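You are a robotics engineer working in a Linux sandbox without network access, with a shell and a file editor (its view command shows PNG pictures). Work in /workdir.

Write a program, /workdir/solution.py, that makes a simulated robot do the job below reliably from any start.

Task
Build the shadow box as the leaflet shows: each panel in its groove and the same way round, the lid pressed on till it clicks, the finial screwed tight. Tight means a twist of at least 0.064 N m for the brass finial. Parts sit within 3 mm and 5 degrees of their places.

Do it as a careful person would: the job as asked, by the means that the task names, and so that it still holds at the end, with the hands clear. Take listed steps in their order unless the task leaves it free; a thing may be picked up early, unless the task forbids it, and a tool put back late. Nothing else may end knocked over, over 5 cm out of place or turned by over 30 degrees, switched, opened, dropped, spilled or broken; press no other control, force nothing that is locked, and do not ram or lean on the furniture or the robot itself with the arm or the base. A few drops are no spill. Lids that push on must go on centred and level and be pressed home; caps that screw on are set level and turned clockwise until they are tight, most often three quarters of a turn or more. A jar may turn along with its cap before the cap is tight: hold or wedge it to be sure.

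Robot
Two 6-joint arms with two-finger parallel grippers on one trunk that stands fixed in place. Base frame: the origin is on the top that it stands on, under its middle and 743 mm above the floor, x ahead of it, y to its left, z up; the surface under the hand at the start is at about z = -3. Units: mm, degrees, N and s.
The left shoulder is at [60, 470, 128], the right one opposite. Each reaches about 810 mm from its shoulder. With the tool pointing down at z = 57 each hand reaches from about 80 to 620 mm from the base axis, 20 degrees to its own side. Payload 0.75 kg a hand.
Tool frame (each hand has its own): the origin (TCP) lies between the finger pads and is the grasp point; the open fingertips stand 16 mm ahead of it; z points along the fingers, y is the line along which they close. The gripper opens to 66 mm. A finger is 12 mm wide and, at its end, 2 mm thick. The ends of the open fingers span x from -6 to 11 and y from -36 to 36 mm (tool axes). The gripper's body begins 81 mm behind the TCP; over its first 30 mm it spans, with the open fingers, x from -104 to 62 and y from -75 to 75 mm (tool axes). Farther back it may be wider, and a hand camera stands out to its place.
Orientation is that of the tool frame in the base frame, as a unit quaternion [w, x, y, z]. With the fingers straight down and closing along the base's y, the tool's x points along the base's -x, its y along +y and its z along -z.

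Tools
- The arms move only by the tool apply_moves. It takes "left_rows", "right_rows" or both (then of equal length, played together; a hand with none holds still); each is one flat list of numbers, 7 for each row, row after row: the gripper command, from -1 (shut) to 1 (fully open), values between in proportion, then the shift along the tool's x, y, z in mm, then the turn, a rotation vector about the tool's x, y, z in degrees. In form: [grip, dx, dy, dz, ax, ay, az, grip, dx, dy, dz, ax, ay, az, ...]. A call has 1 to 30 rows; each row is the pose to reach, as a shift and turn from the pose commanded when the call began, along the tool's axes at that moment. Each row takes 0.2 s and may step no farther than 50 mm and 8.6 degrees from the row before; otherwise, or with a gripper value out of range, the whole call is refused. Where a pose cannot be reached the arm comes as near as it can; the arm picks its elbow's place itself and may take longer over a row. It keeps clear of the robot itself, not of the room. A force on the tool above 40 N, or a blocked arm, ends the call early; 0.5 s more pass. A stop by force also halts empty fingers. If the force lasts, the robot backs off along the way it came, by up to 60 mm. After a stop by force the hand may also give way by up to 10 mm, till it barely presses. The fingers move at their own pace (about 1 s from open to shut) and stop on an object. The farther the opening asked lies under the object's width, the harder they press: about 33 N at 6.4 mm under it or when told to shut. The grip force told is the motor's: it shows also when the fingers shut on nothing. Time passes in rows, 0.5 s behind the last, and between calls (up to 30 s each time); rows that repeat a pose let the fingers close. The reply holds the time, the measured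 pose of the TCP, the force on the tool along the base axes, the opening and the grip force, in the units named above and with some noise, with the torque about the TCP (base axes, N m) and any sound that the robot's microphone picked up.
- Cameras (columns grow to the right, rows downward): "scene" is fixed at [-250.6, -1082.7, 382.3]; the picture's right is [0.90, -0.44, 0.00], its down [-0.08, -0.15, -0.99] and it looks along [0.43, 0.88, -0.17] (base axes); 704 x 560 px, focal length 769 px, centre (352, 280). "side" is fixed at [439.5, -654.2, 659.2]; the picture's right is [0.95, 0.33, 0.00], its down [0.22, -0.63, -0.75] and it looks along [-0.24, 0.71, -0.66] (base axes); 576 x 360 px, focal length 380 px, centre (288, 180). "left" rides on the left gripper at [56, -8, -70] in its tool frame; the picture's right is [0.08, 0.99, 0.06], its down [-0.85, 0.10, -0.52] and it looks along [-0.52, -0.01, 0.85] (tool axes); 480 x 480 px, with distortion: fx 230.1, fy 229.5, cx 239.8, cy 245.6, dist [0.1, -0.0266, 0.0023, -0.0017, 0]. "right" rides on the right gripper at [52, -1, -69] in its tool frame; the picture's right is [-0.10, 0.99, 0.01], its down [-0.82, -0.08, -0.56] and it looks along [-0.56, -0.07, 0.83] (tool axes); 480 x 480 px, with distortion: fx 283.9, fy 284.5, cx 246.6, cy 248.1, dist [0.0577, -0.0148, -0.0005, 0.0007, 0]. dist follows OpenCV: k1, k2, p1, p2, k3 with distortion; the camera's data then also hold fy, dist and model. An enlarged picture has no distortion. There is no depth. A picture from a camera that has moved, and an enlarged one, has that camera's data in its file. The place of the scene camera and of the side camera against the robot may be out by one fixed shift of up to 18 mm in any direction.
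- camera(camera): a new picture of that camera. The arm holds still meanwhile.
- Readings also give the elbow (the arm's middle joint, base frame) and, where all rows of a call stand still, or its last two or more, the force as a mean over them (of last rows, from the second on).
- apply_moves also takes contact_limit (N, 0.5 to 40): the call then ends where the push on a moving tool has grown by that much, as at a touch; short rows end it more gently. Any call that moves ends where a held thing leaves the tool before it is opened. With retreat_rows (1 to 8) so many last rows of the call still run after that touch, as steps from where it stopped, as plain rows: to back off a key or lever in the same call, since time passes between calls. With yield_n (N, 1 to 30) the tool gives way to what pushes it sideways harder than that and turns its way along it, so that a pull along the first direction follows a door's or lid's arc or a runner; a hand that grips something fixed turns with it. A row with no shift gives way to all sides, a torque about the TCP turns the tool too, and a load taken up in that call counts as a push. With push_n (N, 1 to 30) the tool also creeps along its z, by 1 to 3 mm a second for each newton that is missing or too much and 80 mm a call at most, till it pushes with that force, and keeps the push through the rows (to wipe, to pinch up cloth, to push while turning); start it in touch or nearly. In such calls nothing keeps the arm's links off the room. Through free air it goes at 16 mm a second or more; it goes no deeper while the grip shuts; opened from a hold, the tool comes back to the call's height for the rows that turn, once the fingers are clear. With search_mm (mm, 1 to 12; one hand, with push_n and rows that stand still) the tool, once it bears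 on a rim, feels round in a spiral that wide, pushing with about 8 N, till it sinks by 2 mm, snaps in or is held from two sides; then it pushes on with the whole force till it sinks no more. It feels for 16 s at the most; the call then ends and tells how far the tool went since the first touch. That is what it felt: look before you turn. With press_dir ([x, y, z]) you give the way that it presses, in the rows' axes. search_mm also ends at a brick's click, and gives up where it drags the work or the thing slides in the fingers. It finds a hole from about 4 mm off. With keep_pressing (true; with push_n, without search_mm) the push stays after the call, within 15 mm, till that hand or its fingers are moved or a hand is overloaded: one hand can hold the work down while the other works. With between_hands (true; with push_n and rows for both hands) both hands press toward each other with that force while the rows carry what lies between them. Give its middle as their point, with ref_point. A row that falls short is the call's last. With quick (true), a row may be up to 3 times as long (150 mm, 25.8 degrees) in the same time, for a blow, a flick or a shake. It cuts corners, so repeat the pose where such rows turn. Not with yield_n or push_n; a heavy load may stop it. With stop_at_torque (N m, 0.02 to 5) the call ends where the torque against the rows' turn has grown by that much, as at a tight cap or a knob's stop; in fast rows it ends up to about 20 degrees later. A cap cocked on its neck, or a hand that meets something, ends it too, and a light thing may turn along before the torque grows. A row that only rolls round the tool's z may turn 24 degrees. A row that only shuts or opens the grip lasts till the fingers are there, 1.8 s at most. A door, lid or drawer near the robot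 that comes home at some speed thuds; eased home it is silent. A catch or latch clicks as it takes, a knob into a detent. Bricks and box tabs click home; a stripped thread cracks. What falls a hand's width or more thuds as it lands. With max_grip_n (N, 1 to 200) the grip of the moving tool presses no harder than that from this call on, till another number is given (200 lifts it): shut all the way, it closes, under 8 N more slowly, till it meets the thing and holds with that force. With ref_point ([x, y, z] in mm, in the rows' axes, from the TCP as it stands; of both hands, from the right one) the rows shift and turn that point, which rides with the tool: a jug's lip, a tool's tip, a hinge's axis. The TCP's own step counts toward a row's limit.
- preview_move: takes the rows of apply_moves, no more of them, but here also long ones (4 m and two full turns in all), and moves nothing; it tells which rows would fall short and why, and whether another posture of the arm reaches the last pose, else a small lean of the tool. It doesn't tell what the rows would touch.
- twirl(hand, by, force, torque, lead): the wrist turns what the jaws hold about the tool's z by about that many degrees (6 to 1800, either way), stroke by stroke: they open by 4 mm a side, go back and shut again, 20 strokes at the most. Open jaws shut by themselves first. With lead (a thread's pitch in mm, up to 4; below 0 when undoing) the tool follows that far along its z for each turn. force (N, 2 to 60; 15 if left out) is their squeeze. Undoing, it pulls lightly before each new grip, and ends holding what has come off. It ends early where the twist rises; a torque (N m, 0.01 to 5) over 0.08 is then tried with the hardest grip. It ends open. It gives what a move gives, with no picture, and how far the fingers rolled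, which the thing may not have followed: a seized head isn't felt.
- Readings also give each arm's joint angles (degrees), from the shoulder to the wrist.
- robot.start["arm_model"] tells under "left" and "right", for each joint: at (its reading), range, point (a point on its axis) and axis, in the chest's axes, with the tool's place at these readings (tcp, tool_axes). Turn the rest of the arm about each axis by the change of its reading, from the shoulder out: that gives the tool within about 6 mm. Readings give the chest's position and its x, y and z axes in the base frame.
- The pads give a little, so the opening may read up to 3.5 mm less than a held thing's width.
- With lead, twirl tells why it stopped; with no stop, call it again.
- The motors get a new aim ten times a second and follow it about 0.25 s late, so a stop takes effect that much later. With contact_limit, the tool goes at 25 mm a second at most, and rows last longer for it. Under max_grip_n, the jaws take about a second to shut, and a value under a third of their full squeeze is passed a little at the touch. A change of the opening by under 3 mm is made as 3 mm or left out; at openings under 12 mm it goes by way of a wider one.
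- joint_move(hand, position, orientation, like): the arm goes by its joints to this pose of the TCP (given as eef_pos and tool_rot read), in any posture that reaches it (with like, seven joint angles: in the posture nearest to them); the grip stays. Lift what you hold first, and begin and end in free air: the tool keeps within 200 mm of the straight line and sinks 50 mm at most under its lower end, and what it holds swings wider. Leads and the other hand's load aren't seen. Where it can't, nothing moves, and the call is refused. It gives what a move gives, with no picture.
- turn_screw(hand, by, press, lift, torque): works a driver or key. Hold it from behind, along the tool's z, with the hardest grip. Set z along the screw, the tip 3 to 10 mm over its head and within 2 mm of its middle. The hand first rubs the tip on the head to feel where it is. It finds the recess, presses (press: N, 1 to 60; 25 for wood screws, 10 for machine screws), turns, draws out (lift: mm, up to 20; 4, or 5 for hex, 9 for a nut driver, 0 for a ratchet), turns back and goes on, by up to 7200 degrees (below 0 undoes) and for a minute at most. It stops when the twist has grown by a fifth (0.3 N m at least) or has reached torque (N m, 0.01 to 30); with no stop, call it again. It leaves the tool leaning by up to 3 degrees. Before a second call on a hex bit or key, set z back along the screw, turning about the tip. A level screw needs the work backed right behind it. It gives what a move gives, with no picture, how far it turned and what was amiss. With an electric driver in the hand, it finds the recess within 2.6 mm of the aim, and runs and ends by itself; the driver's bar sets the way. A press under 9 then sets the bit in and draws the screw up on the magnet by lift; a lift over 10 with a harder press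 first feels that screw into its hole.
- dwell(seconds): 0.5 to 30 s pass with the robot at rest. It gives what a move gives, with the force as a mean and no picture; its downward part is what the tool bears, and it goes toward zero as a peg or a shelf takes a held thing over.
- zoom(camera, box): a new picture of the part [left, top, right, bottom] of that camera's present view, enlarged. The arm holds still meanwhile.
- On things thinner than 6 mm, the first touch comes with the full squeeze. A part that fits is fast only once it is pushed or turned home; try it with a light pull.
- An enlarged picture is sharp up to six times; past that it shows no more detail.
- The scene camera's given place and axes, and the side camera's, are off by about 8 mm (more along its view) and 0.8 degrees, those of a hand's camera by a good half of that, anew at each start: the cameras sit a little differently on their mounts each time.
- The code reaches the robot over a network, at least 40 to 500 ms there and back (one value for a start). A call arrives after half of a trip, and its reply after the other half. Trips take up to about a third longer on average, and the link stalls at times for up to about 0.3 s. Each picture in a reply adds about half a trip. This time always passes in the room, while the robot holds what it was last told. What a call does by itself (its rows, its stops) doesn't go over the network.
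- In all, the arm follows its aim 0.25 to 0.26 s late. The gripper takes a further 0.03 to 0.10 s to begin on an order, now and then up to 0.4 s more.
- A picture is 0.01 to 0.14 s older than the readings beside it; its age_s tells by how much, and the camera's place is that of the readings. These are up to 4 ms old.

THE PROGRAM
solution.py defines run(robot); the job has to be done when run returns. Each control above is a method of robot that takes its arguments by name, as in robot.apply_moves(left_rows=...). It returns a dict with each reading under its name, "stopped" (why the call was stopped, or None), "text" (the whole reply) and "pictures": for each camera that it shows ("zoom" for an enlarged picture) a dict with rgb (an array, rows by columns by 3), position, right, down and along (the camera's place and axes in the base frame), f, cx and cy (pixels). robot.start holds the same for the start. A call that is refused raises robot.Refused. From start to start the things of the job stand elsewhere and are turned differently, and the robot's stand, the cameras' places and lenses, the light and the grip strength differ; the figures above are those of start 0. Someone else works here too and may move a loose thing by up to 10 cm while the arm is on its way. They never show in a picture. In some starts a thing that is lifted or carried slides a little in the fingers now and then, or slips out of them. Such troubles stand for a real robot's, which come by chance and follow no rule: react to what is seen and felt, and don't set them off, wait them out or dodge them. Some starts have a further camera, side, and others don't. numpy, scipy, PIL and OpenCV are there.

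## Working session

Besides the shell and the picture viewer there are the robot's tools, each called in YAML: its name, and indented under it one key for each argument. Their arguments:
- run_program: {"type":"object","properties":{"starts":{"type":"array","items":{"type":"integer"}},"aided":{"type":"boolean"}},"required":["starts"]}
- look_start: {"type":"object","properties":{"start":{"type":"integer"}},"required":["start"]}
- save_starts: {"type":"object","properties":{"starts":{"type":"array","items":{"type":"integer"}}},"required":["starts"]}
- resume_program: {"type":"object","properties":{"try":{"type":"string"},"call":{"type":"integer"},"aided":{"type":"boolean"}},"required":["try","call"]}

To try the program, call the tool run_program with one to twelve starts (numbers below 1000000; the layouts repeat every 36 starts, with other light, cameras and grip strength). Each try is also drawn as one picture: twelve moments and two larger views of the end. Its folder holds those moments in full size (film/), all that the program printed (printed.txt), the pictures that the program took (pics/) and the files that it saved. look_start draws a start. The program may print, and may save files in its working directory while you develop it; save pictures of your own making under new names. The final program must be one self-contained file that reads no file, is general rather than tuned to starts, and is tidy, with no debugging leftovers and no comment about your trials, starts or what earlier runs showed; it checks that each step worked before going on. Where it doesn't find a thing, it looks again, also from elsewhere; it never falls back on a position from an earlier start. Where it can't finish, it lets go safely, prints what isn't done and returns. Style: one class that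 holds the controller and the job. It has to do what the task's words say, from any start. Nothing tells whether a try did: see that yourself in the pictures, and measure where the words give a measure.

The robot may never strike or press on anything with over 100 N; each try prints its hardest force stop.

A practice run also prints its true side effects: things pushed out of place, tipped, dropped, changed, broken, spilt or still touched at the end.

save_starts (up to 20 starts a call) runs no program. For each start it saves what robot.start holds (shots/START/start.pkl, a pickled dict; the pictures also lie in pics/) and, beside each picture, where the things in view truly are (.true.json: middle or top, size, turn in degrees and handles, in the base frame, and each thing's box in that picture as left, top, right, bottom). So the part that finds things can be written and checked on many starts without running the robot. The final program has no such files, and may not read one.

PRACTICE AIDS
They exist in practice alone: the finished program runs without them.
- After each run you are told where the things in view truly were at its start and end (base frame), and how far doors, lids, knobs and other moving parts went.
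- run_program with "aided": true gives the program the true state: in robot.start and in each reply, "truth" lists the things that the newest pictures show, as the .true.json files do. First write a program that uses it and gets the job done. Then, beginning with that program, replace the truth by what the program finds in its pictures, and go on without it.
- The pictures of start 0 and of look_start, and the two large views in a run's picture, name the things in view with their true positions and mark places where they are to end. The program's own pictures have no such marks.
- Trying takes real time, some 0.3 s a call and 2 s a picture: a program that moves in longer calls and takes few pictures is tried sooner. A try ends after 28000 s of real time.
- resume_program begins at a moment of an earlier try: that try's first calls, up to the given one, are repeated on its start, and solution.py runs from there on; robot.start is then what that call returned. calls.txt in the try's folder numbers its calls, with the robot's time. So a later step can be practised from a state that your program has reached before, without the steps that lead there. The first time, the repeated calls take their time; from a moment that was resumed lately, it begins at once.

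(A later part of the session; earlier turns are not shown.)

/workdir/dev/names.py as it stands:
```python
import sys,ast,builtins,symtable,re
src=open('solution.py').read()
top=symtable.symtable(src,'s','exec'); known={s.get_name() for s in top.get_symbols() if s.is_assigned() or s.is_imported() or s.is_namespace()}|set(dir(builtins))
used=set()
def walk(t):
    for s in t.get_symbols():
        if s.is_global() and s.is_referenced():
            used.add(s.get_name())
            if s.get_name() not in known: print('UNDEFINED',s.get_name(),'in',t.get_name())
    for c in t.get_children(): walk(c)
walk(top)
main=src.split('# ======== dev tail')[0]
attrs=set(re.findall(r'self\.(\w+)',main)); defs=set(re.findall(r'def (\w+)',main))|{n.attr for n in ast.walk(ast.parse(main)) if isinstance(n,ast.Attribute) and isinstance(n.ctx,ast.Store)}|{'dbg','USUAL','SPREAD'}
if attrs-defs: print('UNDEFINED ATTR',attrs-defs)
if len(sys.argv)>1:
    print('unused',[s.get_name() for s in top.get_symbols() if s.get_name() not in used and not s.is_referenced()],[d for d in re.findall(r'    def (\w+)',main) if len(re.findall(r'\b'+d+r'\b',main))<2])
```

run_program:
  starts: [303,311,281]
  aided: true

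```text
start 303: the program ran to its end; ended at 706 s after 311 calls; force stops 0; side effects: none; picture: runs/092_start303/film.png
truly, at the start (base frame, mm): grooved case middle [295.0, 66.0, 52.0], turned -35.0 degrees; sky panel middle [420.0, -193.0, 49.0], turned 81.0 degrees; hills panel middle [382.0, -187.0, 49.0], turned -99.0 degrees; village panel middle [242.0, 327.0, 49.0], turned -76.0 degrees; forest panel middle [345.0, -181.0, 49.0], turned -99.0 degrees; stag panel middle [333.0, 350.0, 49.0], turned -76.0 degrees; clear pane middle [287.0, 338.0, 49.0], turned 104.0 degrees; gabled lid middle [236.0, -231.0, 34.0], turned -112.0 degrees; brass finial middle [174.0, 347.0, 22.0], turned 25.0 degrees; panel board middle [340.0, -180.0, 5.0], turned -99.0 degrees; shadow box leaflet middle [561.0, 60.0, 130.0], turned -86.0 degrees; slotted board middle [265.0, 333.0, 5.0], turned -76.0 degrees
truly, at the end (base frame, mm): grooved case middle [191.0, -5.0, 52.0], turned -165.0 degrees; sky panel middle [420.0, -193.0, 49.0], turned 81.0 degrees; hills panel middle [382.0, -187.0, 49.0], turned -99.0 degrees; village panel middle [242.0, 327.0, 49.0], turned -76.0 degrees; forest panel middle [345.0, -181.0, 49.0], turned -99.0 degrees; stag panel middle [333.0, 350.0, 49.0], turned -76.0 degrees; clear pane middle [287.0, 338.0, 49.0], turned 104.0 degrees; gabled lid middle [236.0, -231.0, 34.0], turned -112.0 degrees; brass finial middle [174.0, 347.0, 22.0], turned 25.0 degrees; slotted board middle [265.0, 333.0, 5.0], turned -76.0 degrees; panel board middle [340.0, -180.0, 5.0], turned -99.0 degrees; shadow box leaflet middle [561.0, 60.0, 130.0], turned -86.0 degrees
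True

start 311: the program ran to its end; ended at 644 s after 318 calls; force stops 0; side effects: none; picture: runs/092_start311/film.png
truly, at the start (base frame, mm): grooved case middle [366.0, 54.0, 48.0], turned 82.0 degrees; sky panel middle [445.0, 268.0, 45.0], turned 82.0 degrees; hills panel middle [437.0, -199.0, 45.0], turned 93.0 degrees; village panel middle [370.0, 278.0, 45.0], turned 82.0 degrees; forest panel middle [390.0, -202.0, 45.0], turned 93.0 degrees; stag panel middle [407.0, 273.0, 45.0], turned 82.0 degrees; clear pane middle [342.0, -204.0, 45.0], turned -88.0 degrees; gabled lid middle [268.0, -280.0, 30.0], turned 71.0 degrees; brass finial middle [245.0, 315.0, 3.0], turned -179.0 degrees; slotted board middle [366.0, -203.0, 1.0], turned -87.0 degrees; panel board middle [365.0, 279.0, 1.0], turned -98.0 degrees; shadow box leaflet middle [603.0, 54.0, 126.0], turned -94.0 degrees
truly, at the end (base frame, mm): grooved case middle [199.0, -1.0, 48.0], turned -1.0 degrees; sky panel middle [445.0, 268.0, 45.0], turned 82.0 degrees; hills panel middle [437.0, -199.0, 45.0], turned 93.0 degrees; village panel middle [370.0, 278.0, 45.0], turned 82.0 degrees; forest panel middle [390.0, -202.0, 45.0], turned 93.0 degrees; stag panel middle [407.0, 273.0, 45.0], turned 82.0 degrees; clear pane middle [342.0, -204.0, 45.0], turned -88.0 degrees; gabled lid middle [268.0, -280.0, 30.0], turned 71.0 degrees; brass finial middle [245.0, 315.0, 3.0], turned -179.0 degrees; slotted board middle [366.0, -203.0, 1.0], turned -87.0 degrees; panel board middle [365.0, 279.0, 1.0], turned -98.0 degrees
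True

start 281: the program ran to its end; ended at 662 s after 280 calls; force stops 0; side effects: none; picture: runs/092_start281/film.png
truly, at the start (base frame, mm): grooved case middle [295.0, 73.0, 55.0], turned 159.0 degrees; sky panel middle [231.0, -285.0, 52.0], turned 57.0 degrees; hills panel middle [344.0, 252.0, 52.0], turned -105.0 degrees; village panel middle [264.0, 274.0, 52.0], turned 75.0 degrees; forest panel middle [188.0, -257.0, 52.0], turned -123.0 degrees; stag panel middle [304.0, 263.0, 52.0], turned -106.0 degrees; clear pane middle [145.0, -229.0, 52.0], turned -123.0 degrees; gabled lid middle [406.0, 234.0, 40.0], turned -105.0 degrees; brass finial middle [202.0, 299.0, 6.0], turned -162.0 degrees; shadow box leaflet middle [543.0, -92.0, 129.0], turned -106.0 degrees; panel board middle [349.0, 250.0, 5.0], turned 75.0 degrees; slotted board middle [210.0, -271.0, 5.0], turned 57.0 degrees
truly, at the end (base frame, mm): grooved case middle [248.0, -47.0, 39.0], turned 159.0 degrees; sky panel middle [231.0, -285.0, 52.0], turned 57.0 degrees; hills panel middle [344.0, 252.0, 52.0], turned -105.0 degrees; village panel middle [264.0, 274.0, 52.0], turned 75.0 degrees; forest panel middle [188.0, -257.0, 52.0], turned -123.0 degrees; stag panel middle [304.0, 263.0, 52.0], turned -106.0 degrees; clear pane middle [145.0, -229.0, 52.0], turned -123.0 degrees; gabled lid middle [406.0, 234.0, 40.0], turned -105.0 degrees; brass finial middle [202.0, 299.0, 6.0], turned -162.0 degrees; slotted board middle [210.0, -271.0, 5.0], turned 57.0 degrees; shadow box leaflet middle [543.0, -92.0, 129.0], turned -106.0 degrees; panel board middle [349.0, 250.0, 5.0], turned 75.0 degrees
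E the toppled case is no longer where it was
```

```bash
cd /workdir; ./lg 092_start281 "recover" 60 xxxx | cut -c1-220; diff -r src src_090 | head -200
```

```text
== 092_start281
[140] > recover case
[140] > clear_hands
[146] MISS 146 l case 0.18 537 [0 0 0 0 0 0.]
[146] > find case
[260] FAIL find the case is not to be found
[260] > find toppled case
[273] see 273 l toppled case 0.98 296 [1.3 0.3 0 0 0 -0.1] m 1.73
[273] see 266 l toppled case 0.92 262 [-0.3 0.1 -0.1 0 0 0.] m 7.10
[273] see 270 l toppled case 0.78 185 [-0.2 0 0 0 0 -0.] m 2.48
[275] tip left 12.02 0 90
[275] tip right 1.12 -12 270
[280] MISS 280 r toppled case 0.53 1513 [0 0 0 0 0 0.]
[280] FAIL recover the toppled case is no longer where it was
diff -r src/b_shapes.py src_090/b_shapes.py
27d26
< TOPPLED = shift(y=-45) @ rx(-95.85) @ shift(0, -45.9, -CASE_FLOOR)  # the case as it lies on its back
diff -r src/d_estimate.py src_090/d_estimate.py
34,35d33
<         on_its_back = [solid(apply(TOPPLED, part.corners), WOOD) for part in self.case.solids]
<         self.toppled = self.new_thing('toppled case', on_its_back, rough=4, flat=True, mistakable=[rz(180)])
48c46
<         self.things = [self.case, self.toppled, self.leaflet, *self.boards, *self.panels, self.lid, self.finial]
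---
>         self.things = [self.case, self.leaflet, *self.boards, *self.panels, self.lid, self.finial]
diff -r src/f_job.py src_090/f_job.py
63d62
<             'toppled case': (rz(np.arange(0, 360, 15)), (40, 540), (-280, 280)),
262,299d260
< 
<     def find_case_again(self):
<         """Finds the case. If it has fallen on its back while empty, it is stood up."""
<         try:
<             self.find(self.case)
<         except RuntimeError:
<             if self.panels[0].seat:
<                 raise
<             self.toppled.last = self.case.last
<             self.find(self.toppled)
<             self.tip_up_case()
<             self.lose(self.toppled)
<             self.find(self.case)
<         self.lose(self.toppled)
< 
<     def tip_up_case(self):
<         """Leads the upper edge of the toppled case's floor over with the fingertips, till the case settles upright."""
<         toppled = self.toppled
<         foot = self.on(toppled, y=-55)
<         edge = self.on(toppled, *apply(TOPPLED, (0, -37, CASE_FLOOR + 7)))[:3, 3]
<         arc = apply(foot @ rx(np.arange(-6, 63, 4)) @ inv(foot), [edge])[:, 0]
<         slant, roll = grid((0, -12, -24), np.arange(0, 360, 30))
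<         tools = shift(*arc.T)[:, None] @ rz(heading(foot)) @ rx(slant) @ rz(roll) @ DOWN @ shift(*-FINGERTIP)
< 
<         def plan(arm):
<             self.park(arm)
<             self.grip(arm, NARROW)
<             gaps = self.ease(arm, np.concatenate([tools, tools[[0, -1]] @ shift(z=-80)]), [toppled]).min(0)
<             cost = self.varied(np.abs(slant + 12) + np.abs(roll % 180 - 90) / 3) + 1e3 * (gaps < 8)
<             self.dbg('tip', arm.name, cost.min(), *[a[cost.argmin()] for a in (slant, roll)])
<             return cost.min(), arm, inv(self.where(toppled)) @ tools[:, cost.argmin()]
< 
<         cost, arm, path = min(map(plan, self.arms), key=lambda p: p[0])
<         if cost > AWKWARD:
<             raise RuntimeError('no hand can stand the case up')
<         self.reach_for(arm, toppled, path[0], NARROW)
<         self.slide(arm, *self.where(toppled) @ path[1:], pace=4)
<         self.withdraw(arm, 80 * UP)
diff -r src/i_run.py src_090/i_run.py
32c32
<             self.find_case_again()
---
>             self.find(self.case)
```

```bash
cd /workdir; cat dev/x.py; cat build.sh; wc -l src/*; ls runs/092_start281 | head -50
```

```text
def run(robot):
    B=Dev(Rec(robot)); B.log=open('log.txt','w'); B.truth={}
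    B.achieve('c',B.calibrate,None); B.achieve('p',B.find_parts,None)
    for a in B.arms: B.park(a)
    c=B.case; a=B.arms[0]; foot=B.on(c,y=45.9); arc=apply(foot@rx(-np.arange(-4,58,4))@inv(foot),[B.on(c,0,24,103)[:3,3]])[:,0]
    T=shift(*arc.T)[:,None]@rz(heading(foot))@rz([90,-90])@DOWN@shift(*-FINGERTIP); T=T[:,B.ease(a,T,[c]).min(0).argmax()]
    B.grip(a,NARROW); B.travel(a,shift(z=60)@T[0]); B.slide(a,*T,pace=6); B.withdraw(a,80*UP)
    B.attempt=1
    try: B.recover(c)
    except RuntimeError as e: print('E',e); return
    print(B.achieve('place',B.place_case,c))
#!/bin/bash
# build.sh [clean]: concatenates src into solution.py (with the dev tail unless clean); keeps a copy under the next run number
cd /workdir; mkdir -p builds; n=$(printf %03d $((10#$(ls runs | tail -1 | cut -c1-3)+1)))
cat src/[a-y]_*.py > builds/$n.py
if [ "$1" = clean ]; then grep -v "^ *self.dbg(" builds/$n.py > solution.py; else cat builds/$n.py dev/tail.py $1 > solution.py; fi
python -c "import ast;ast.parse(open('solution.py').read())" && echo built $n $(wc -l < builds/$n.py) lines
python dev/names.py
   161 src/a_geometry.py
   161 src/b_shapes.py
   168 src/c_vision.py
   377 src/d_estimate.py
   293 src/e_motion.py
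   426 src/f_job.py
   347 src/g_fallen.py
   271 src/h_top.py
    68 src/i_run.py
  2272 total
calls.txt
col.pkl
film
film.png
log.txt
o009_case_x.jpg
o012_case_x.jpg
o012_leaflet_x.jpg
o018_left_x.jpg
o018_right_x.jpg
o023_left_x.jpg
o023_lid_x.jpg
o026_left_x.jpg
o026_lid_x.jpg
o037_left_x.jpg
o037_lid_x.jpg
o042_right_x.jpg
o146_case_x.jpg
o280_toppled_x.jpg
pics
printed.txt
rec.pkl
solution.py
state140.pkl
```

View /workdir/runs/092_start281/o280_toppled_x.jpg

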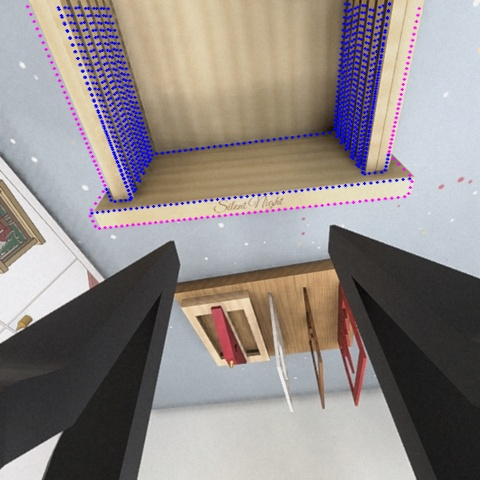

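```bash
cd /workdir; ./lg 092_start303 "recover" 30 xxxx | cut -c1-200; ./lg 092_start311 "recover" 30 xxxx | cut -c1-200; cat src/f_job.py
```

```text
== 092_start303
[135] > recover case
[135] > clear_hands
[141] MISS 141 l case 0.11 590 [0 0 0 0 0 0.]
[141] > find case
[253] FAIL find the case is not to be found
[253] > find toppled case
[265] see 262 l toppled case 0.91 147 [-0.7 0.7 0 0 0 0.3] m 0.77
[265] see 265 l toppled case 0.78 144 [0.5 -0.4 0 0 0 -0.1] m 1.39
[265] see 259 l toppled case 0.58 192 [0.2 0 0 0 0 0.1] m 0.76
[266] tip left 1.13 -12 270
[266] tip right 1001.26 -12 270
[271] see 271 l toppled case 0.66 1159 [1.9 -0.5 -0.1 0 0 0.] m 3.84
[276] approach [0.7 -0.3 1.4 0.1] [-0.5 0.3 1.6 0.] [-0.3 0.4 0.3 -0.2] [-0.6 0.6 0.4 -0.1]
[279] > find case
[289] see 283 l case 0.92 289 [-0.2 -0.1 0 0 0 -0.] m 1.08
[289] see 286 l case 0.86 204 [-0.2 0.2 0 0 0 0.] m 1.11
[289] see 289 l case 0.77 224 [0.1 -0.2 0 0 0 -0.] m 0.88
[290] > place_case
[290] > pick left case
[295] see 295 l case 0.93 360 [0.5 0.3 0 0 0 -0.] m 5.21
[300] approach [-0.2 0.2 2.6 -0.3] [0.2 -0.1 0.4 0.2] [-0.8 1.1 1 0.2] [1.1 1.2 0.8 0.1]
[301] grip 3.30
[305] approach [1.6 2.2 -0.1 -0.3] [-0.8 -1 1.3 -0.2]
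[311] see 311 l case 0.89 561 [-0.7 -1.1 0 0 0 -0.1] m 1.68
== 092_start311
[141] > recover case
[141] > clear_hands
[147] MISS 147 l case 0.05 418 [0 0 0 0 0 0.]
[147] > find case
[259] FAIL find the case is not to be found
[259] > find toppled case
[271] see 271 l toppled case 0.83 296 [-0.3 0.6 0 0 0 0.1] m 3.41
[271] MISS 265 l toppled case 0.58 369 [0 0 0 0 0 0.]
[271] see 268 l toppled case 0.82 266 [0.3 0 0 0 0 -0.] m 1.65
[272] tip left 1.55 -12 90
[272] tip right 1000.76 -12 270
[278] see 278 l toppled case 0.67 857 [-1 1.8 -0.1 0 0 -0.] m 2.64
[283] approach [-0.1 -0.9 2.2 0.] [0.2 0.7 -0.1 0.] [-0.3 0.6 0.5 0.] [-0.9 -0.6 0 0.]
[286] > find case
[295] see 292 l case 0.87 344 [0 0 0 0 0 0.] m 0.58
[295] see 295 l case 0.87 335 [-0.3 0.1 0 0 0 -0.] m 2.02
[295] see 289 l case 0.92 305 [0 -0.2 0 0 0 0.] m 2.49
[297] > place_case
[297] > pick left case
[302] see 302 l case 0.92 324 [-0.4 -0.8 0.1 0 0 0.] m 5.58
[307] approach [1 0.7 4 -0.1] [0.2 -0.5 0.3 -0.2] [0.3 -0.6 -0.4 -0.2] [-0.7 0.1 -0.8 -0.1]
[308] grip 3.20
[312] approach [1.5 0.2 -2.5 -0.1] [1.5 -0.9 2.4 -0.2]
[318] see 318 l case 0.91 526 [0.2 0.7 0.1 0 0 0.2] m 6.20
    # ------------------------------------------------------------------------------------ finding things

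    def calibrate(self):
        """Surveys the table, finds the case and the leaflet, and calibrates both arms on the case."""
        self.forget()
        self.case.least = max(0.72 - 0.05 * self.attempt, 0.58)  # no doubtful fit may get into the calibration
        for arm in self.arms:
            out = self.posture(arm).tool[:2, 3] - arm.shoulder[:2]
            x, y = arm.shoulder[:2] + out * max(0.85, 265 / norm(out))
            self.slide(arm, shift(x, y, 305) @ DOWN, arm.home, pace=40)
            self.grip(arm, NARROW)
        self.survey = []
        for arm in self.arms:
            views = []
            for x, y, yaw, pitch in (230, 260, 90, 16), (230, 230, 90, 0), (230, 140, 90, -15), (255, 190, 25, -22):
                self.travel(arm, shift(x, y * arm.side, 330) @ rz(-yaw * arm.side) @ ry(pitch) @ DOWN)
                views.append(self.snap(arm))
            if arm.tone is None:
                arm.tone = commonest_colour(np.vstack([v.features[:180:4, ::4].reshape(-1, 3) for v in views[:3]]))
                views = [self.balance(view) for view in views]
            self.survey += views
            self.park(arm)
        self.find(self.case, self.survey)
        self.find(self.leaflet, self.survey)
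        self.walls = [wall(self.where(self.leaflet) @ shift(y=200) @ rz(yaw)) for yaw in both(6)]
        # Which way the case faces shows only from its broad sides.
        broadsides = sorted(np.outer(both(0.8), self.where(self.case)[:3, 1]), key=lambda side: -side[1])
        for arm, across in zip(self.arms, broadsides):
            self.survey.append(self.look_at(arm, self.case, UP + across, 50))
            self.park(arm)
        self.unsee(self.case)
        self.find(self.case, self.survey)
        for arm in self.arms:
            seen = 0
            for slack, x, y in (50, 0, 0.3), (25, 0.6, 0.6), (10, -0.6, 0.6), (0, 0, 1.4), (0, 0, 0), (0, -0.3, 0.8):
                seen += self.see(self.look_at(arm, self.case, (x, y * arm.side, 1), slack, fresh=True), self.case)
            self.park(arm)
            if seen < 4:
                raise RuntimeError('the case was not seen well enough')
        self.case.least = 0.58
        self.unsee(self.leaflet)
        self.find(self.leaflet, self.survey, search=False)

    def find_parts(self):
        for thing in self.lid, *self.boards:
            self.find(thing, self.survey)
        self.find_panels()
        self.unexplored = []
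        self.find(self.finial, self.survey)

    def find(self, thing, views=(), search=True):
        """Finds a thing in some views, or else by looking round the table from more and more places.

        Without search, a thing that the views don't show is taken to be where it was.
        """
        lying = np.concatenate([rz(np.arange(0, 360, 30)) @ ry(tilt) for tilt in (90, 60)] + [[np.eye(4)]])
        fallen = []  # other ways for the lid to lie, once it has been lifted
        if thing is self.lid and thing.taken:
            fallen = [shift(z=CASE_TOP), *shift(z=42) @ rx(both(133)),
                      *[shift(z=48) @ ry(pitch) @ rx(roll) for pitch in both(18) for roll in both(155)]]
        attitudes, xs, ys = {
            'case': (rz(np.arange(0, 360, 15)), (80, 480), (-220, 220)),
            'toppled case': (rz(np.arange(0, 360, 15)), (40, 540), (-280, 280)),
            'leaflet': (rz(np.arange(-114, -65, 8)), (260, 620), (-280, 280)),
            'left board': (rz(np.arange(0, 180, 10)), (0, 550), (80, 500)),
            'right board': (rz(np.arange(0, 180, 10)), (0, 550), (-500, -80)),
            'lid': (np.concatenate([rz(np.arange(0, 180, 12)) @ way for way in [shift(z=12)] + fallen]),
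                    (-60, 550), (-520, 520)),
            'finial': (np.concatenate([shift(z=z) @ lying for z in (8, 23)]), (-100, 560), (-560, 580)),
        }.get(thing.name, (None, (-60, 600), (-540, 560)))

        def allowed(point):
            return (xs[0] < point[0] < xs[1] and ys[0] < point[1] < ys[1]
                    and (not fallen or self.room(point + 20 * UP) > 0))

        def views_round(point, count, tilt, distance, radius=1e3):
            arm = self.nearest_arm(point)
            self.park(self.other(arm))
            self.grip(arm, NARROW)
            return [self.look(arm, point, toward, distance, radius, self.boards)
                    for toward in (rz(np.arange(count) * 360 / count + 50 * self.attempt) @ ry(tilt))[:, :3, 2]]

        def credible(_, fits):
            """From above, the filled case looks much like the lid."""
            return not fallen or sum((fit.share - 0.7) * fit.count for fit in fits) > 30

        def located_in(pictures):
            return self.locate(thing, pictures, self.candidates(thing, pictures, attitudes, allowed), credible)

        def found_in(pictures):
            if thing.name in PANELS:
                return any(self.locate_panel(thing, views_round(pose[:3, 3], 3, 32, 270, 125))
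                           for pose in self.tumbled(thing, pictures)[:2] if allowed(pose[:3, 3]))
            if thing is self.finial:
                return any(located_in(views_round(glint, 2, 22, 200, 45))
                           for glint in [point for point in self.glints(pictures) if allowed(point)][:2])
            return located_in(pictures)

        before = thing.spot
        self.lose(thing)
        if views and found_in(views):
            return
        if not search:
            thing.spot = before
            return
        places = np.c_[tuple(grid(*[np.linspace(a + 110, b - 110, 2 + (b - a) // 400) for a, b in (xs, ys)], [0]))]
        places = places[self.room(places + 400 * UP, self.things) > 0]
        places = sorted(places, key=lambda place: norm(place - (thing.last + [(np.mean(xs), np.mean(ys), 0)])[0]))
        if not any(found_in(views_round(place, 3, 18, 370)) for place in thing.last + places):
            raise RuntimeError(f'the {thing.name} is not to be found')

    def glints(self, views):
        """Places near the table where small patches of brass show, the clearest first."""
        found = []
        for view in map(self.placed, views):
            brass = likeness(view.features, BRASS)
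            patch = cv2.GaussianBlur(brass, (0, 0), 3) - 1.5 * cv2.GaussianBlur(brass, (0, 0), 14)
            pixels = np.argwhere((patch == ndimage.maximum_filter(patch, 25)) & (patch > 0.12))[:, ::-1]
            eye, lines = view.pose[:3, 3], sight_lines(view, pixels)
            points = eye + lines * (self.table + 15 - eye[2]) / np.minimum(lines[:, 2:], -1e-3)
            printed = cast(view, pixels, [(self.leaflet.rough, self.placing(self.leaflet))])[1] >= 0
            found += zip(patch[tuple(pixels[~printed].T[::-1])], points[~printed])
        places = []
        for _, point in sorted(found, key=lambda entry: -entry[0]):
            if all(norm(point - place) > 40 for place in places):
                places.append(point)
        return places

    def find_boards(self):
        """Looks at each board from four sides, and gives the views that face its panels."""
        facing = []
        for arm, board in zip(self.arms, self.boards):
            self.park(self.other(arm))
            sides = self.where(board) @ rz(np.arange(0, 360, 90) + 12 * (self.attempt % 3)) @ rx(22)
            views = [self.look(arm, self.on(board, z=45)[:3, 3], side, 330, 160, self.things)
                     for side in sides[:, :3, 2]]
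            self.find(board, views, search=False)
            facing.append(sorted(views, key=lambda view: abs((inv(self.where(board)) @ view.pose)[1, 3]))[2:])
        return facing

    def find_panels(self):
        views = self.find_boards()
        self.sort_panels(views)
        for panel in self.panels:
            if not any([self.see(view, panel) for view in views[panel.slot[0] is self.boards[1]]]) and self.attempt < 2:
                raise RuntimeError(f'the {panel.name} does not show in a slot')

    def find_again(self, panel):
        """Finds a panel wherever it has got to. Those that wait in their slots go with the boards."""
        self.lose(panel)
        panel.slot, views = None, self.find_boards()
        for waiting in self.panels:
            if waiting.slot:
                board, y, yaw = waiting.slot
                turned = (inv(self.where(waiting)) @ self.where(board) @ rz(yaw))[0, 0] < 0
                self.suppose_in_slot(waiting, (board, -y, yaw + 180) if turned else waiting.slot)
                for view in views[board is self.boards[1]]:
                    self.see(view, waiting)
        self.find(panel)

    # ------------------------------------------------------------------------------------ handling

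    def varied(self, costs):
        """Costs with some chance in them after a failure, so that the same choice isn't made again and again."""
        return costs + self.random.uniform(0, 6 * self.attempt, costs.shape)

    def reach_for(self, arm, thing, grasp, opening):
        """Puts the open fingers round a thing, after a last look at it. grasp is the tool's pose in its frame."""
        self.travel(arm, self.where(thing) @ grasp @ shift(z=-80))
        self.grip(arm, max(opening, 50))
        holder = self.holder(thing)
        spread = (3 + self.attempt, 2 + self.attempt) if holder else ((2.5, 2.5, 1), (0.7, 0.7, 2))
        self.suppose(thing, self.where(thing), *spread, holder)
        if not self.see(self.snap(arm, self.middle(thing), thing.radius + 25), thing):
            raise RuntimeError(f'the {thing.name} is no longer where it was')
        self.grip(arm, opening)
        self.approach(arm, self.where(thing) @ grasp @ shift(z=[-30, -18, -8, 0]), 10)

    def seize(self, arm, thing, grasp, width):
        """Shuts the fingers on a thing, which centres it between them. width is its thickness there, or a range."""
        if not max(np.min(width) * self.scale - 3.6, EMPTY) < self.grip(arm, 0) < np.max(width) * self.scale + 2:
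            raise RuntimeError(f'the {thing.name} is not between the fingers')
        tool = self.posture(arm).tool
        pose = tool @ nudge(inv(grasp), twist(inv(tool) @ self.where(thing), inv(grasp)) * [1, 0, 1, 0, 1, 0])
        self.suppose(thing, pose, (2, 0.5, 2), (0.4, 2, 0.4), arm)

    def pick(self, arm, thing, grasp, width, opening, rise):
        self.park(self.other(arm))
        self.reach_for(arm, thing, grasp, opening)
        thing.taken = Record(pose=self.where(thing), opening=opening, rise=rise)
        self.seize(arm, thing, grasp, width)
        self.withdraw(arm, rise * UP)

    def set_down(self, arm, place):
        thing = self.held(arm)
        self.travel(arm, self.tool_for(thing, shift(z=thing.taken.rise) @ place))
        self.approach(arm, self.tool_for(thing, shift(z=[22, 14]) @ place))
        self.slide(arm, self.tool_for(thing, shift(z=-0.5) @ place), pace=4)
        self.let_go(arm, thing.taken.opening)

    def withdraw(self, arm, step):
        """Takes the tool along a straight step as far as the joints go; if the robot is in the way, straight back."""
        tools = shift(*np.outer(step, np.linspace(0, 1, 12))) @ self.aimed(arm)
        reached = np.cumprod(within_limits(solve_joints(arm.shoulder, tools @ arm.trim), LEEWAY)).sum()
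        try:
            if reached:
                self.slide(arm, tools[reached - 1], pace=10 if self.held(arm) else 15)
        except RuntimeError as stop:
            if "robot's body" not in str(stop):
                raise
            self.slide(arm, self.aimed(arm) @ shift(z=-norm(step)))

    def tool_for(self, thing, pose):
        """Where the tool has to be for the thing that it holds to have a pose."""
        return pose @ inv(thing.spot.pose)

    def let_go(self, arm, opening, back=55):
        """Opens the fingers and draws the hand back along them."""
        thing = self.held(arm)
        if thing:
            self.suppose(thing, self.where(thing), 5, 4)
        self.grip(arm, opening)
        self.withdraw(arm, -back * self.aimed(arm)[:3, 2])

    # ------------------------------------------------------------------------------------ the case

    def place_case(self):
        """Stands the case where both hands reach over it and each camera can face the panels."""
        case = self.case
        x, y, skew, flip = grid(np.arange(150, 301, 10), np.arange(-60, 61, 10), (0, -15, 15, -30, 30), (0, 180))
        places = np.concatenate([[self.where(case)], shift(x, y, self.table) @ rz(skew + flip)])
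        gaps = self.room(apply(self.placing(case, places), case.skin), [case]).min(1)
        elbow = np.min([solve_joints(self.nearest_arm(self.middle(panel)).shoulder,
                                     places @ shift(0, panel.groove * self.scale, 242 * self.scale) @ DOWN)[:, 2]
                        for panel in self.panels], 0)
        cost = (np.abs((heading(places) + 90) % 180 - 90) ** 2 / 100 + norm(places[:, :2, 3] - (205, 0), axis=1) / 10
                + np.maximum(45 - gaps, 0) / 3 + 100 * (gaps < 12) + np.maximum(45 - elbow, 0) ** 2 / 15)
        if cost[0] < cost.min() + 6:
            return
        best = np.argsort(cost)[:60]
        along, tilt, flip = grid((0, -18, 18), (0, -15, 15, -28, 28), (0, 180))
        grasps = shift(along, 33.5 * self.scale, CASE_TOP * self.scale - 6) @ ry(tilt) @ rz(flip) @ DOWN @ shift(-4)
        plans = []
        for arm in self.arms:
            self.park(arm)
        for arm in self.arms:
            tools = places[np.r_[0, best], None] @ grasps
            fine = np.all([self.ease(arm, poses, [case]) > 10
                           for poses in (tools, tools @ shift(z=-80), shift(z=70) @ tools)], 0)
            roll = solve_joints(arm.shoulder, tools)[..., 5]
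            total = (cost[best, None] + np.abs(along) / 4 + np.abs(tilt) / 8 + np.abs(roll[1:] - roll[0]) / 60
                     + 1e3 * ~(fine[0] & fine[1:]))
            place, grasp = np.unravel_index(total.argmin(), total.shape)
            plans.append((total.min(), arm, places[best[place]], grasps[grasp]))
        total, arm, place, grasp = min(plans, key=lambda plan: plan[0])
        if total > 1e3:
            raise RuntimeError('no hand can bring the case near')
        self.pick(arm, case, grasp, 4, 26, 30)
        self.set_down(arm, place)
        if not self.see(self.look_at(arm, case, (0, 0.4 * arm.side, 1), 20), case):
            raise RuntimeError('the case is not where it was put')

    def find_case_again(self):
        """Finds the case. If it has fallen on its back while empty, it is stood up."""
        try:
            self.find(self.case)
        except RuntimeError:
            if self.panels[0].seat:
                raise
            self.toppled.last = self.case.last
            self.find(self.toppled)
            self.tip_up_case()
            self.lose(self.toppled)
            self.find(self.case)
        self.lose(self.toppled)

    def tip_up_case(self):
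        """Leads the upper edge of the toppled case's floor over with the fingertips, till the case settles upright."""
        toppled = self.toppled
        foot = self.on(toppled, y=-55)
        edge = self.on(toppled, *apply(TOPPLED, (0, -37, CASE_FLOOR + 7)))[:3, 3]
        arc = apply(foot @ rx(np.arange(-6, 63, 4)) @ inv(foot), [edge])[:, 0]
        slant, roll = grid((0, -12, -24), np.arange(0, 360, 30))
        tools = shift(*arc.T)[:, None] @ rz(heading(foot)) @ rx(slant) @ rz(roll) @ DOWN @ shift(*-FINGERTIP)

        def plan(arm):
            self.park(arm)
            self.grip(arm, NARROW)
            gaps = self.ease(arm, np.concatenate([tools, tools[[0, -1]] @ shift(z=-80)]), [toppled]).min(0)
            cost = self.varied(np.abs(slant + 12) + np.abs(roll % 180 - 90) / 3) + 1e3 * (gaps < 8)
            self.dbg('tip', arm.name, cost.min(), *[a[cost.argmin()] for a in (slant, roll)])
            return cost.min(), arm, inv(self.where(toppled)) @ tools[:, cost.argmin()]

        cost, arm, path = min(map(plan, self.arms), key=lambda p: p[0])
        if cost > AWKWARD:
            raise RuntimeError('no hand can stand the case up')
        self.reach_for(arm, toppled, path[0], NARROW)
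        self.slide(arm, *self.where(toppled) @ path[1:], pace=4)
        self.withdraw(arm, 80 * UP)

    # ------------------------------------------------------------------------------------ the panels

    def watch(self, watcher, height, yaw, rise=28, distance=290, radius=150):
        """A view of the case, round a point at some height, from the watcher's side of it."""
        across = self.where(self.case)[:3, 1]
        across = rz(yaw)[:3, :3] @ across * np.sign(across[1]) * watcher.side
        self.grip(watcher, NARROW)
        return self.look(watcher, self.on(self.case, z=height)[:3, 3], across + UP * np.tan(np.radians(rise)), distance,
                         radius, [self.case] + [thing for thing in self.things if thing.seat or self.holder(thing)])

    def renew(self, *things):
        """Allows for things having been nudged or having slid in the fingers, the more so after a failure."""
        for thing in things:
            holder = self.holder(thing)
            mm, degrees = np.array([(2, 0.3, 2), (0.2, 2, 0.2)] if holder else (2, 1)) * min(1 + self.attempt, 3)
            self.suppose(thing, self.where(thing), mm, degrees, holder)

    def measure(self, view, *things):
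        for thing in things:
            if not self.see(view, thing):
                raise RuntimeError(f'the {thing.name} is not where it should be')

    def fit_panel(self, panel):
        seat = 0, panel.groove, CASE_FLOOR + PANEL_HEIGHT
        off = apply(inv(self.placing(self.case)), self.middle(panel)) - seat - panel.middle
        if not self.holder(panel) and norm(off / (4, 4, 9)) < 1:
            panel.seat = seat
        if not panel.seat:
            self.insert_panel(panel)
        self.check_panel(panel)

    def hold_by_top(self, panel):
        """Gets a panel into a hand that can put it in, and gives that arm.

        If need be, the other hand takes it over: by its top edge if that is free, or else by one that leaves it free.
        """
        if not self.holder(panel):
            self.take_panel(panel)
        holds = self.holds((0, 0.3), (0, 12))
        for count in range(4):
            arm = self.holder(panel)
            if self.attempt or count:
                self.examine(panel)
            if self.unfitness(arm, panel, inv(panel.spot.pose)) < 1:
                return arm
            unfit = self.unfitness(self.other(arm), panel, holds.last)
            self.hand_over(panel, holds.last, holds.cost + unfit * (100 + holds.last[:, 2, 3] / 3), 3)
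        raise RuntimeError(f'no hand gets a good hold on the {panel.name}')

    def insert_panel(self, panel):
        case, groove, arm = self.case, panel.groove, self.hold_by_top(panel)
        watcher = self.other(arm)

        def entry(*how):
            return self.tool_for(panel, self.entry(panel, *how))

        def corners():
            """The panel's lower corners, from the groove's mouth."""
            return apply(inv(self.on(case, 0, groove, CASE_TOP)) @ self.placing(panel), lower_corners)

        lower_corners = box(both(PANEL_HALF), [0], [-PANEL_HEIGHT])
        self.travel(arm, entry(17))
        self.renew(case, panel)
        view = self.watch(watcher, 155, -25)
        self.dbg('facing', self.fit(view, panel, rz(180)).support, self.fit(view, panel).support)
        if len(panel.solids) > 1 and self.fit(view, panel, rz(180)).support > self.fit(view, panel).support:
            self.suppose(panel, self.where(panel) @ rz(180), (2, 0.5, 2), (0.4, 2, 0.4), arm)
            self.measure(view, panel, case)
            self.park(watcher)
            self.travel(arm, entry(17))
        else:
            self.measure(view, panel, case)
        self.measure(self.watch(watcher, 155, 25), panel, case)

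        # The low corner goes in first and is led against the wall, which leaves all the play to the other one.
        self.hover(arm, entry(5), 105, (0.6, 1, 2, 0.3))
        self.slide(arm, entry(-4), pace=3)
        self.dbg('in', corners())
        trim = arm.trim
        gap = CASE_INNER * self.scale - corners()[1, 0]
        self.trim(arm, np.r_[(0.9 + 0.6 * gap) * self.where(case)[:3, 0] @ entry(0)[:3, :3], 0], 105)
        self.slide(arm, entry(-5), entry(-19), pace=2)
        self.dbg('down', corners())
        self.renew(case, panel)
        self.measure(self.snap(watcher, self.on(case, z=120)[:3, 3], 135), panel, case)
        self.dbg('seen', corners())
        if corners()[:, 2].max() > -1.3 or np.abs(corners()[:, 1]).max() > 4:
            raise RuntimeError(f'the {panel.name} did not enter its groove')
        panel.seat = 0, groove, CASE_FLOOR + PANEL_HEIGHT
        arm.trim = trim
        self.approach(arm, [entry(-22, 1, 2.5)] + [entry(-depth, 0.75, 0) for depth in (30, 50, 70)], 60)
        self.dbg('deep', corners())
        self.slide(arm, entry(-82 if groove == GROOVES[0] else -87, 0.75, 0), pace=5)
        self.dbg('end', corners())
        self.let_go(arm, NARROW)

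    def check_panel(self, panel):
        """Looks whether a panel has slid home. If that doesn't show, the fingertips push it down and feel for it."""
        case = self.case
        arm = self.closest_hand(case)
        self.suppose(panel, self.on(case, *panel.seat), (1, 1, 3), 0.5)
        self.renew(case)
        view = self.watch(self.other(arm), 90, 0, 50)
        self.measure(view, case)
        seat = self.on(case, *panel.seat)
        home = self.see(view, panel) and norm(twist(seat, self.where(panel))[:3]) < 2.5
        self.dbg('seat', twist(self.where(panel), seat)[:3])
        if not home:
            self.grip(arm, 0)
            tools = seat @ rz([90, -90]) @ DOWN @ shift(-4, 0, -15)
            tool = tools[np.abs(solve_joints(arm.shoulder, tools)[:, 5]).argmin()]
            self.park(self.other(arm))
            self.travel(arm, shift(z=100) @ tool)
            self.approach(arm, shift(z=[60, 30, 15, 0]) @ tool, 15)
            self.bear_down(arm, 7)
            proud = self.miss(arm, tool, 15)[2]
            self.dbg('felt', proud)
            self.relax(arm)
            self.withdraw(arm, 55 * UP)
            if abs(proud) > 3.5:
                raise RuntimeError(f'the {panel.name} is not down in its groove')
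        panel.spot, panel.rough = None, [panel.hull]

    def closest_hand(self, thing):
        return min(self.arms, key=lambda arm: norm(self.posture(arm).tool[:2, 3] - self.middle(thing)[:2]))
```

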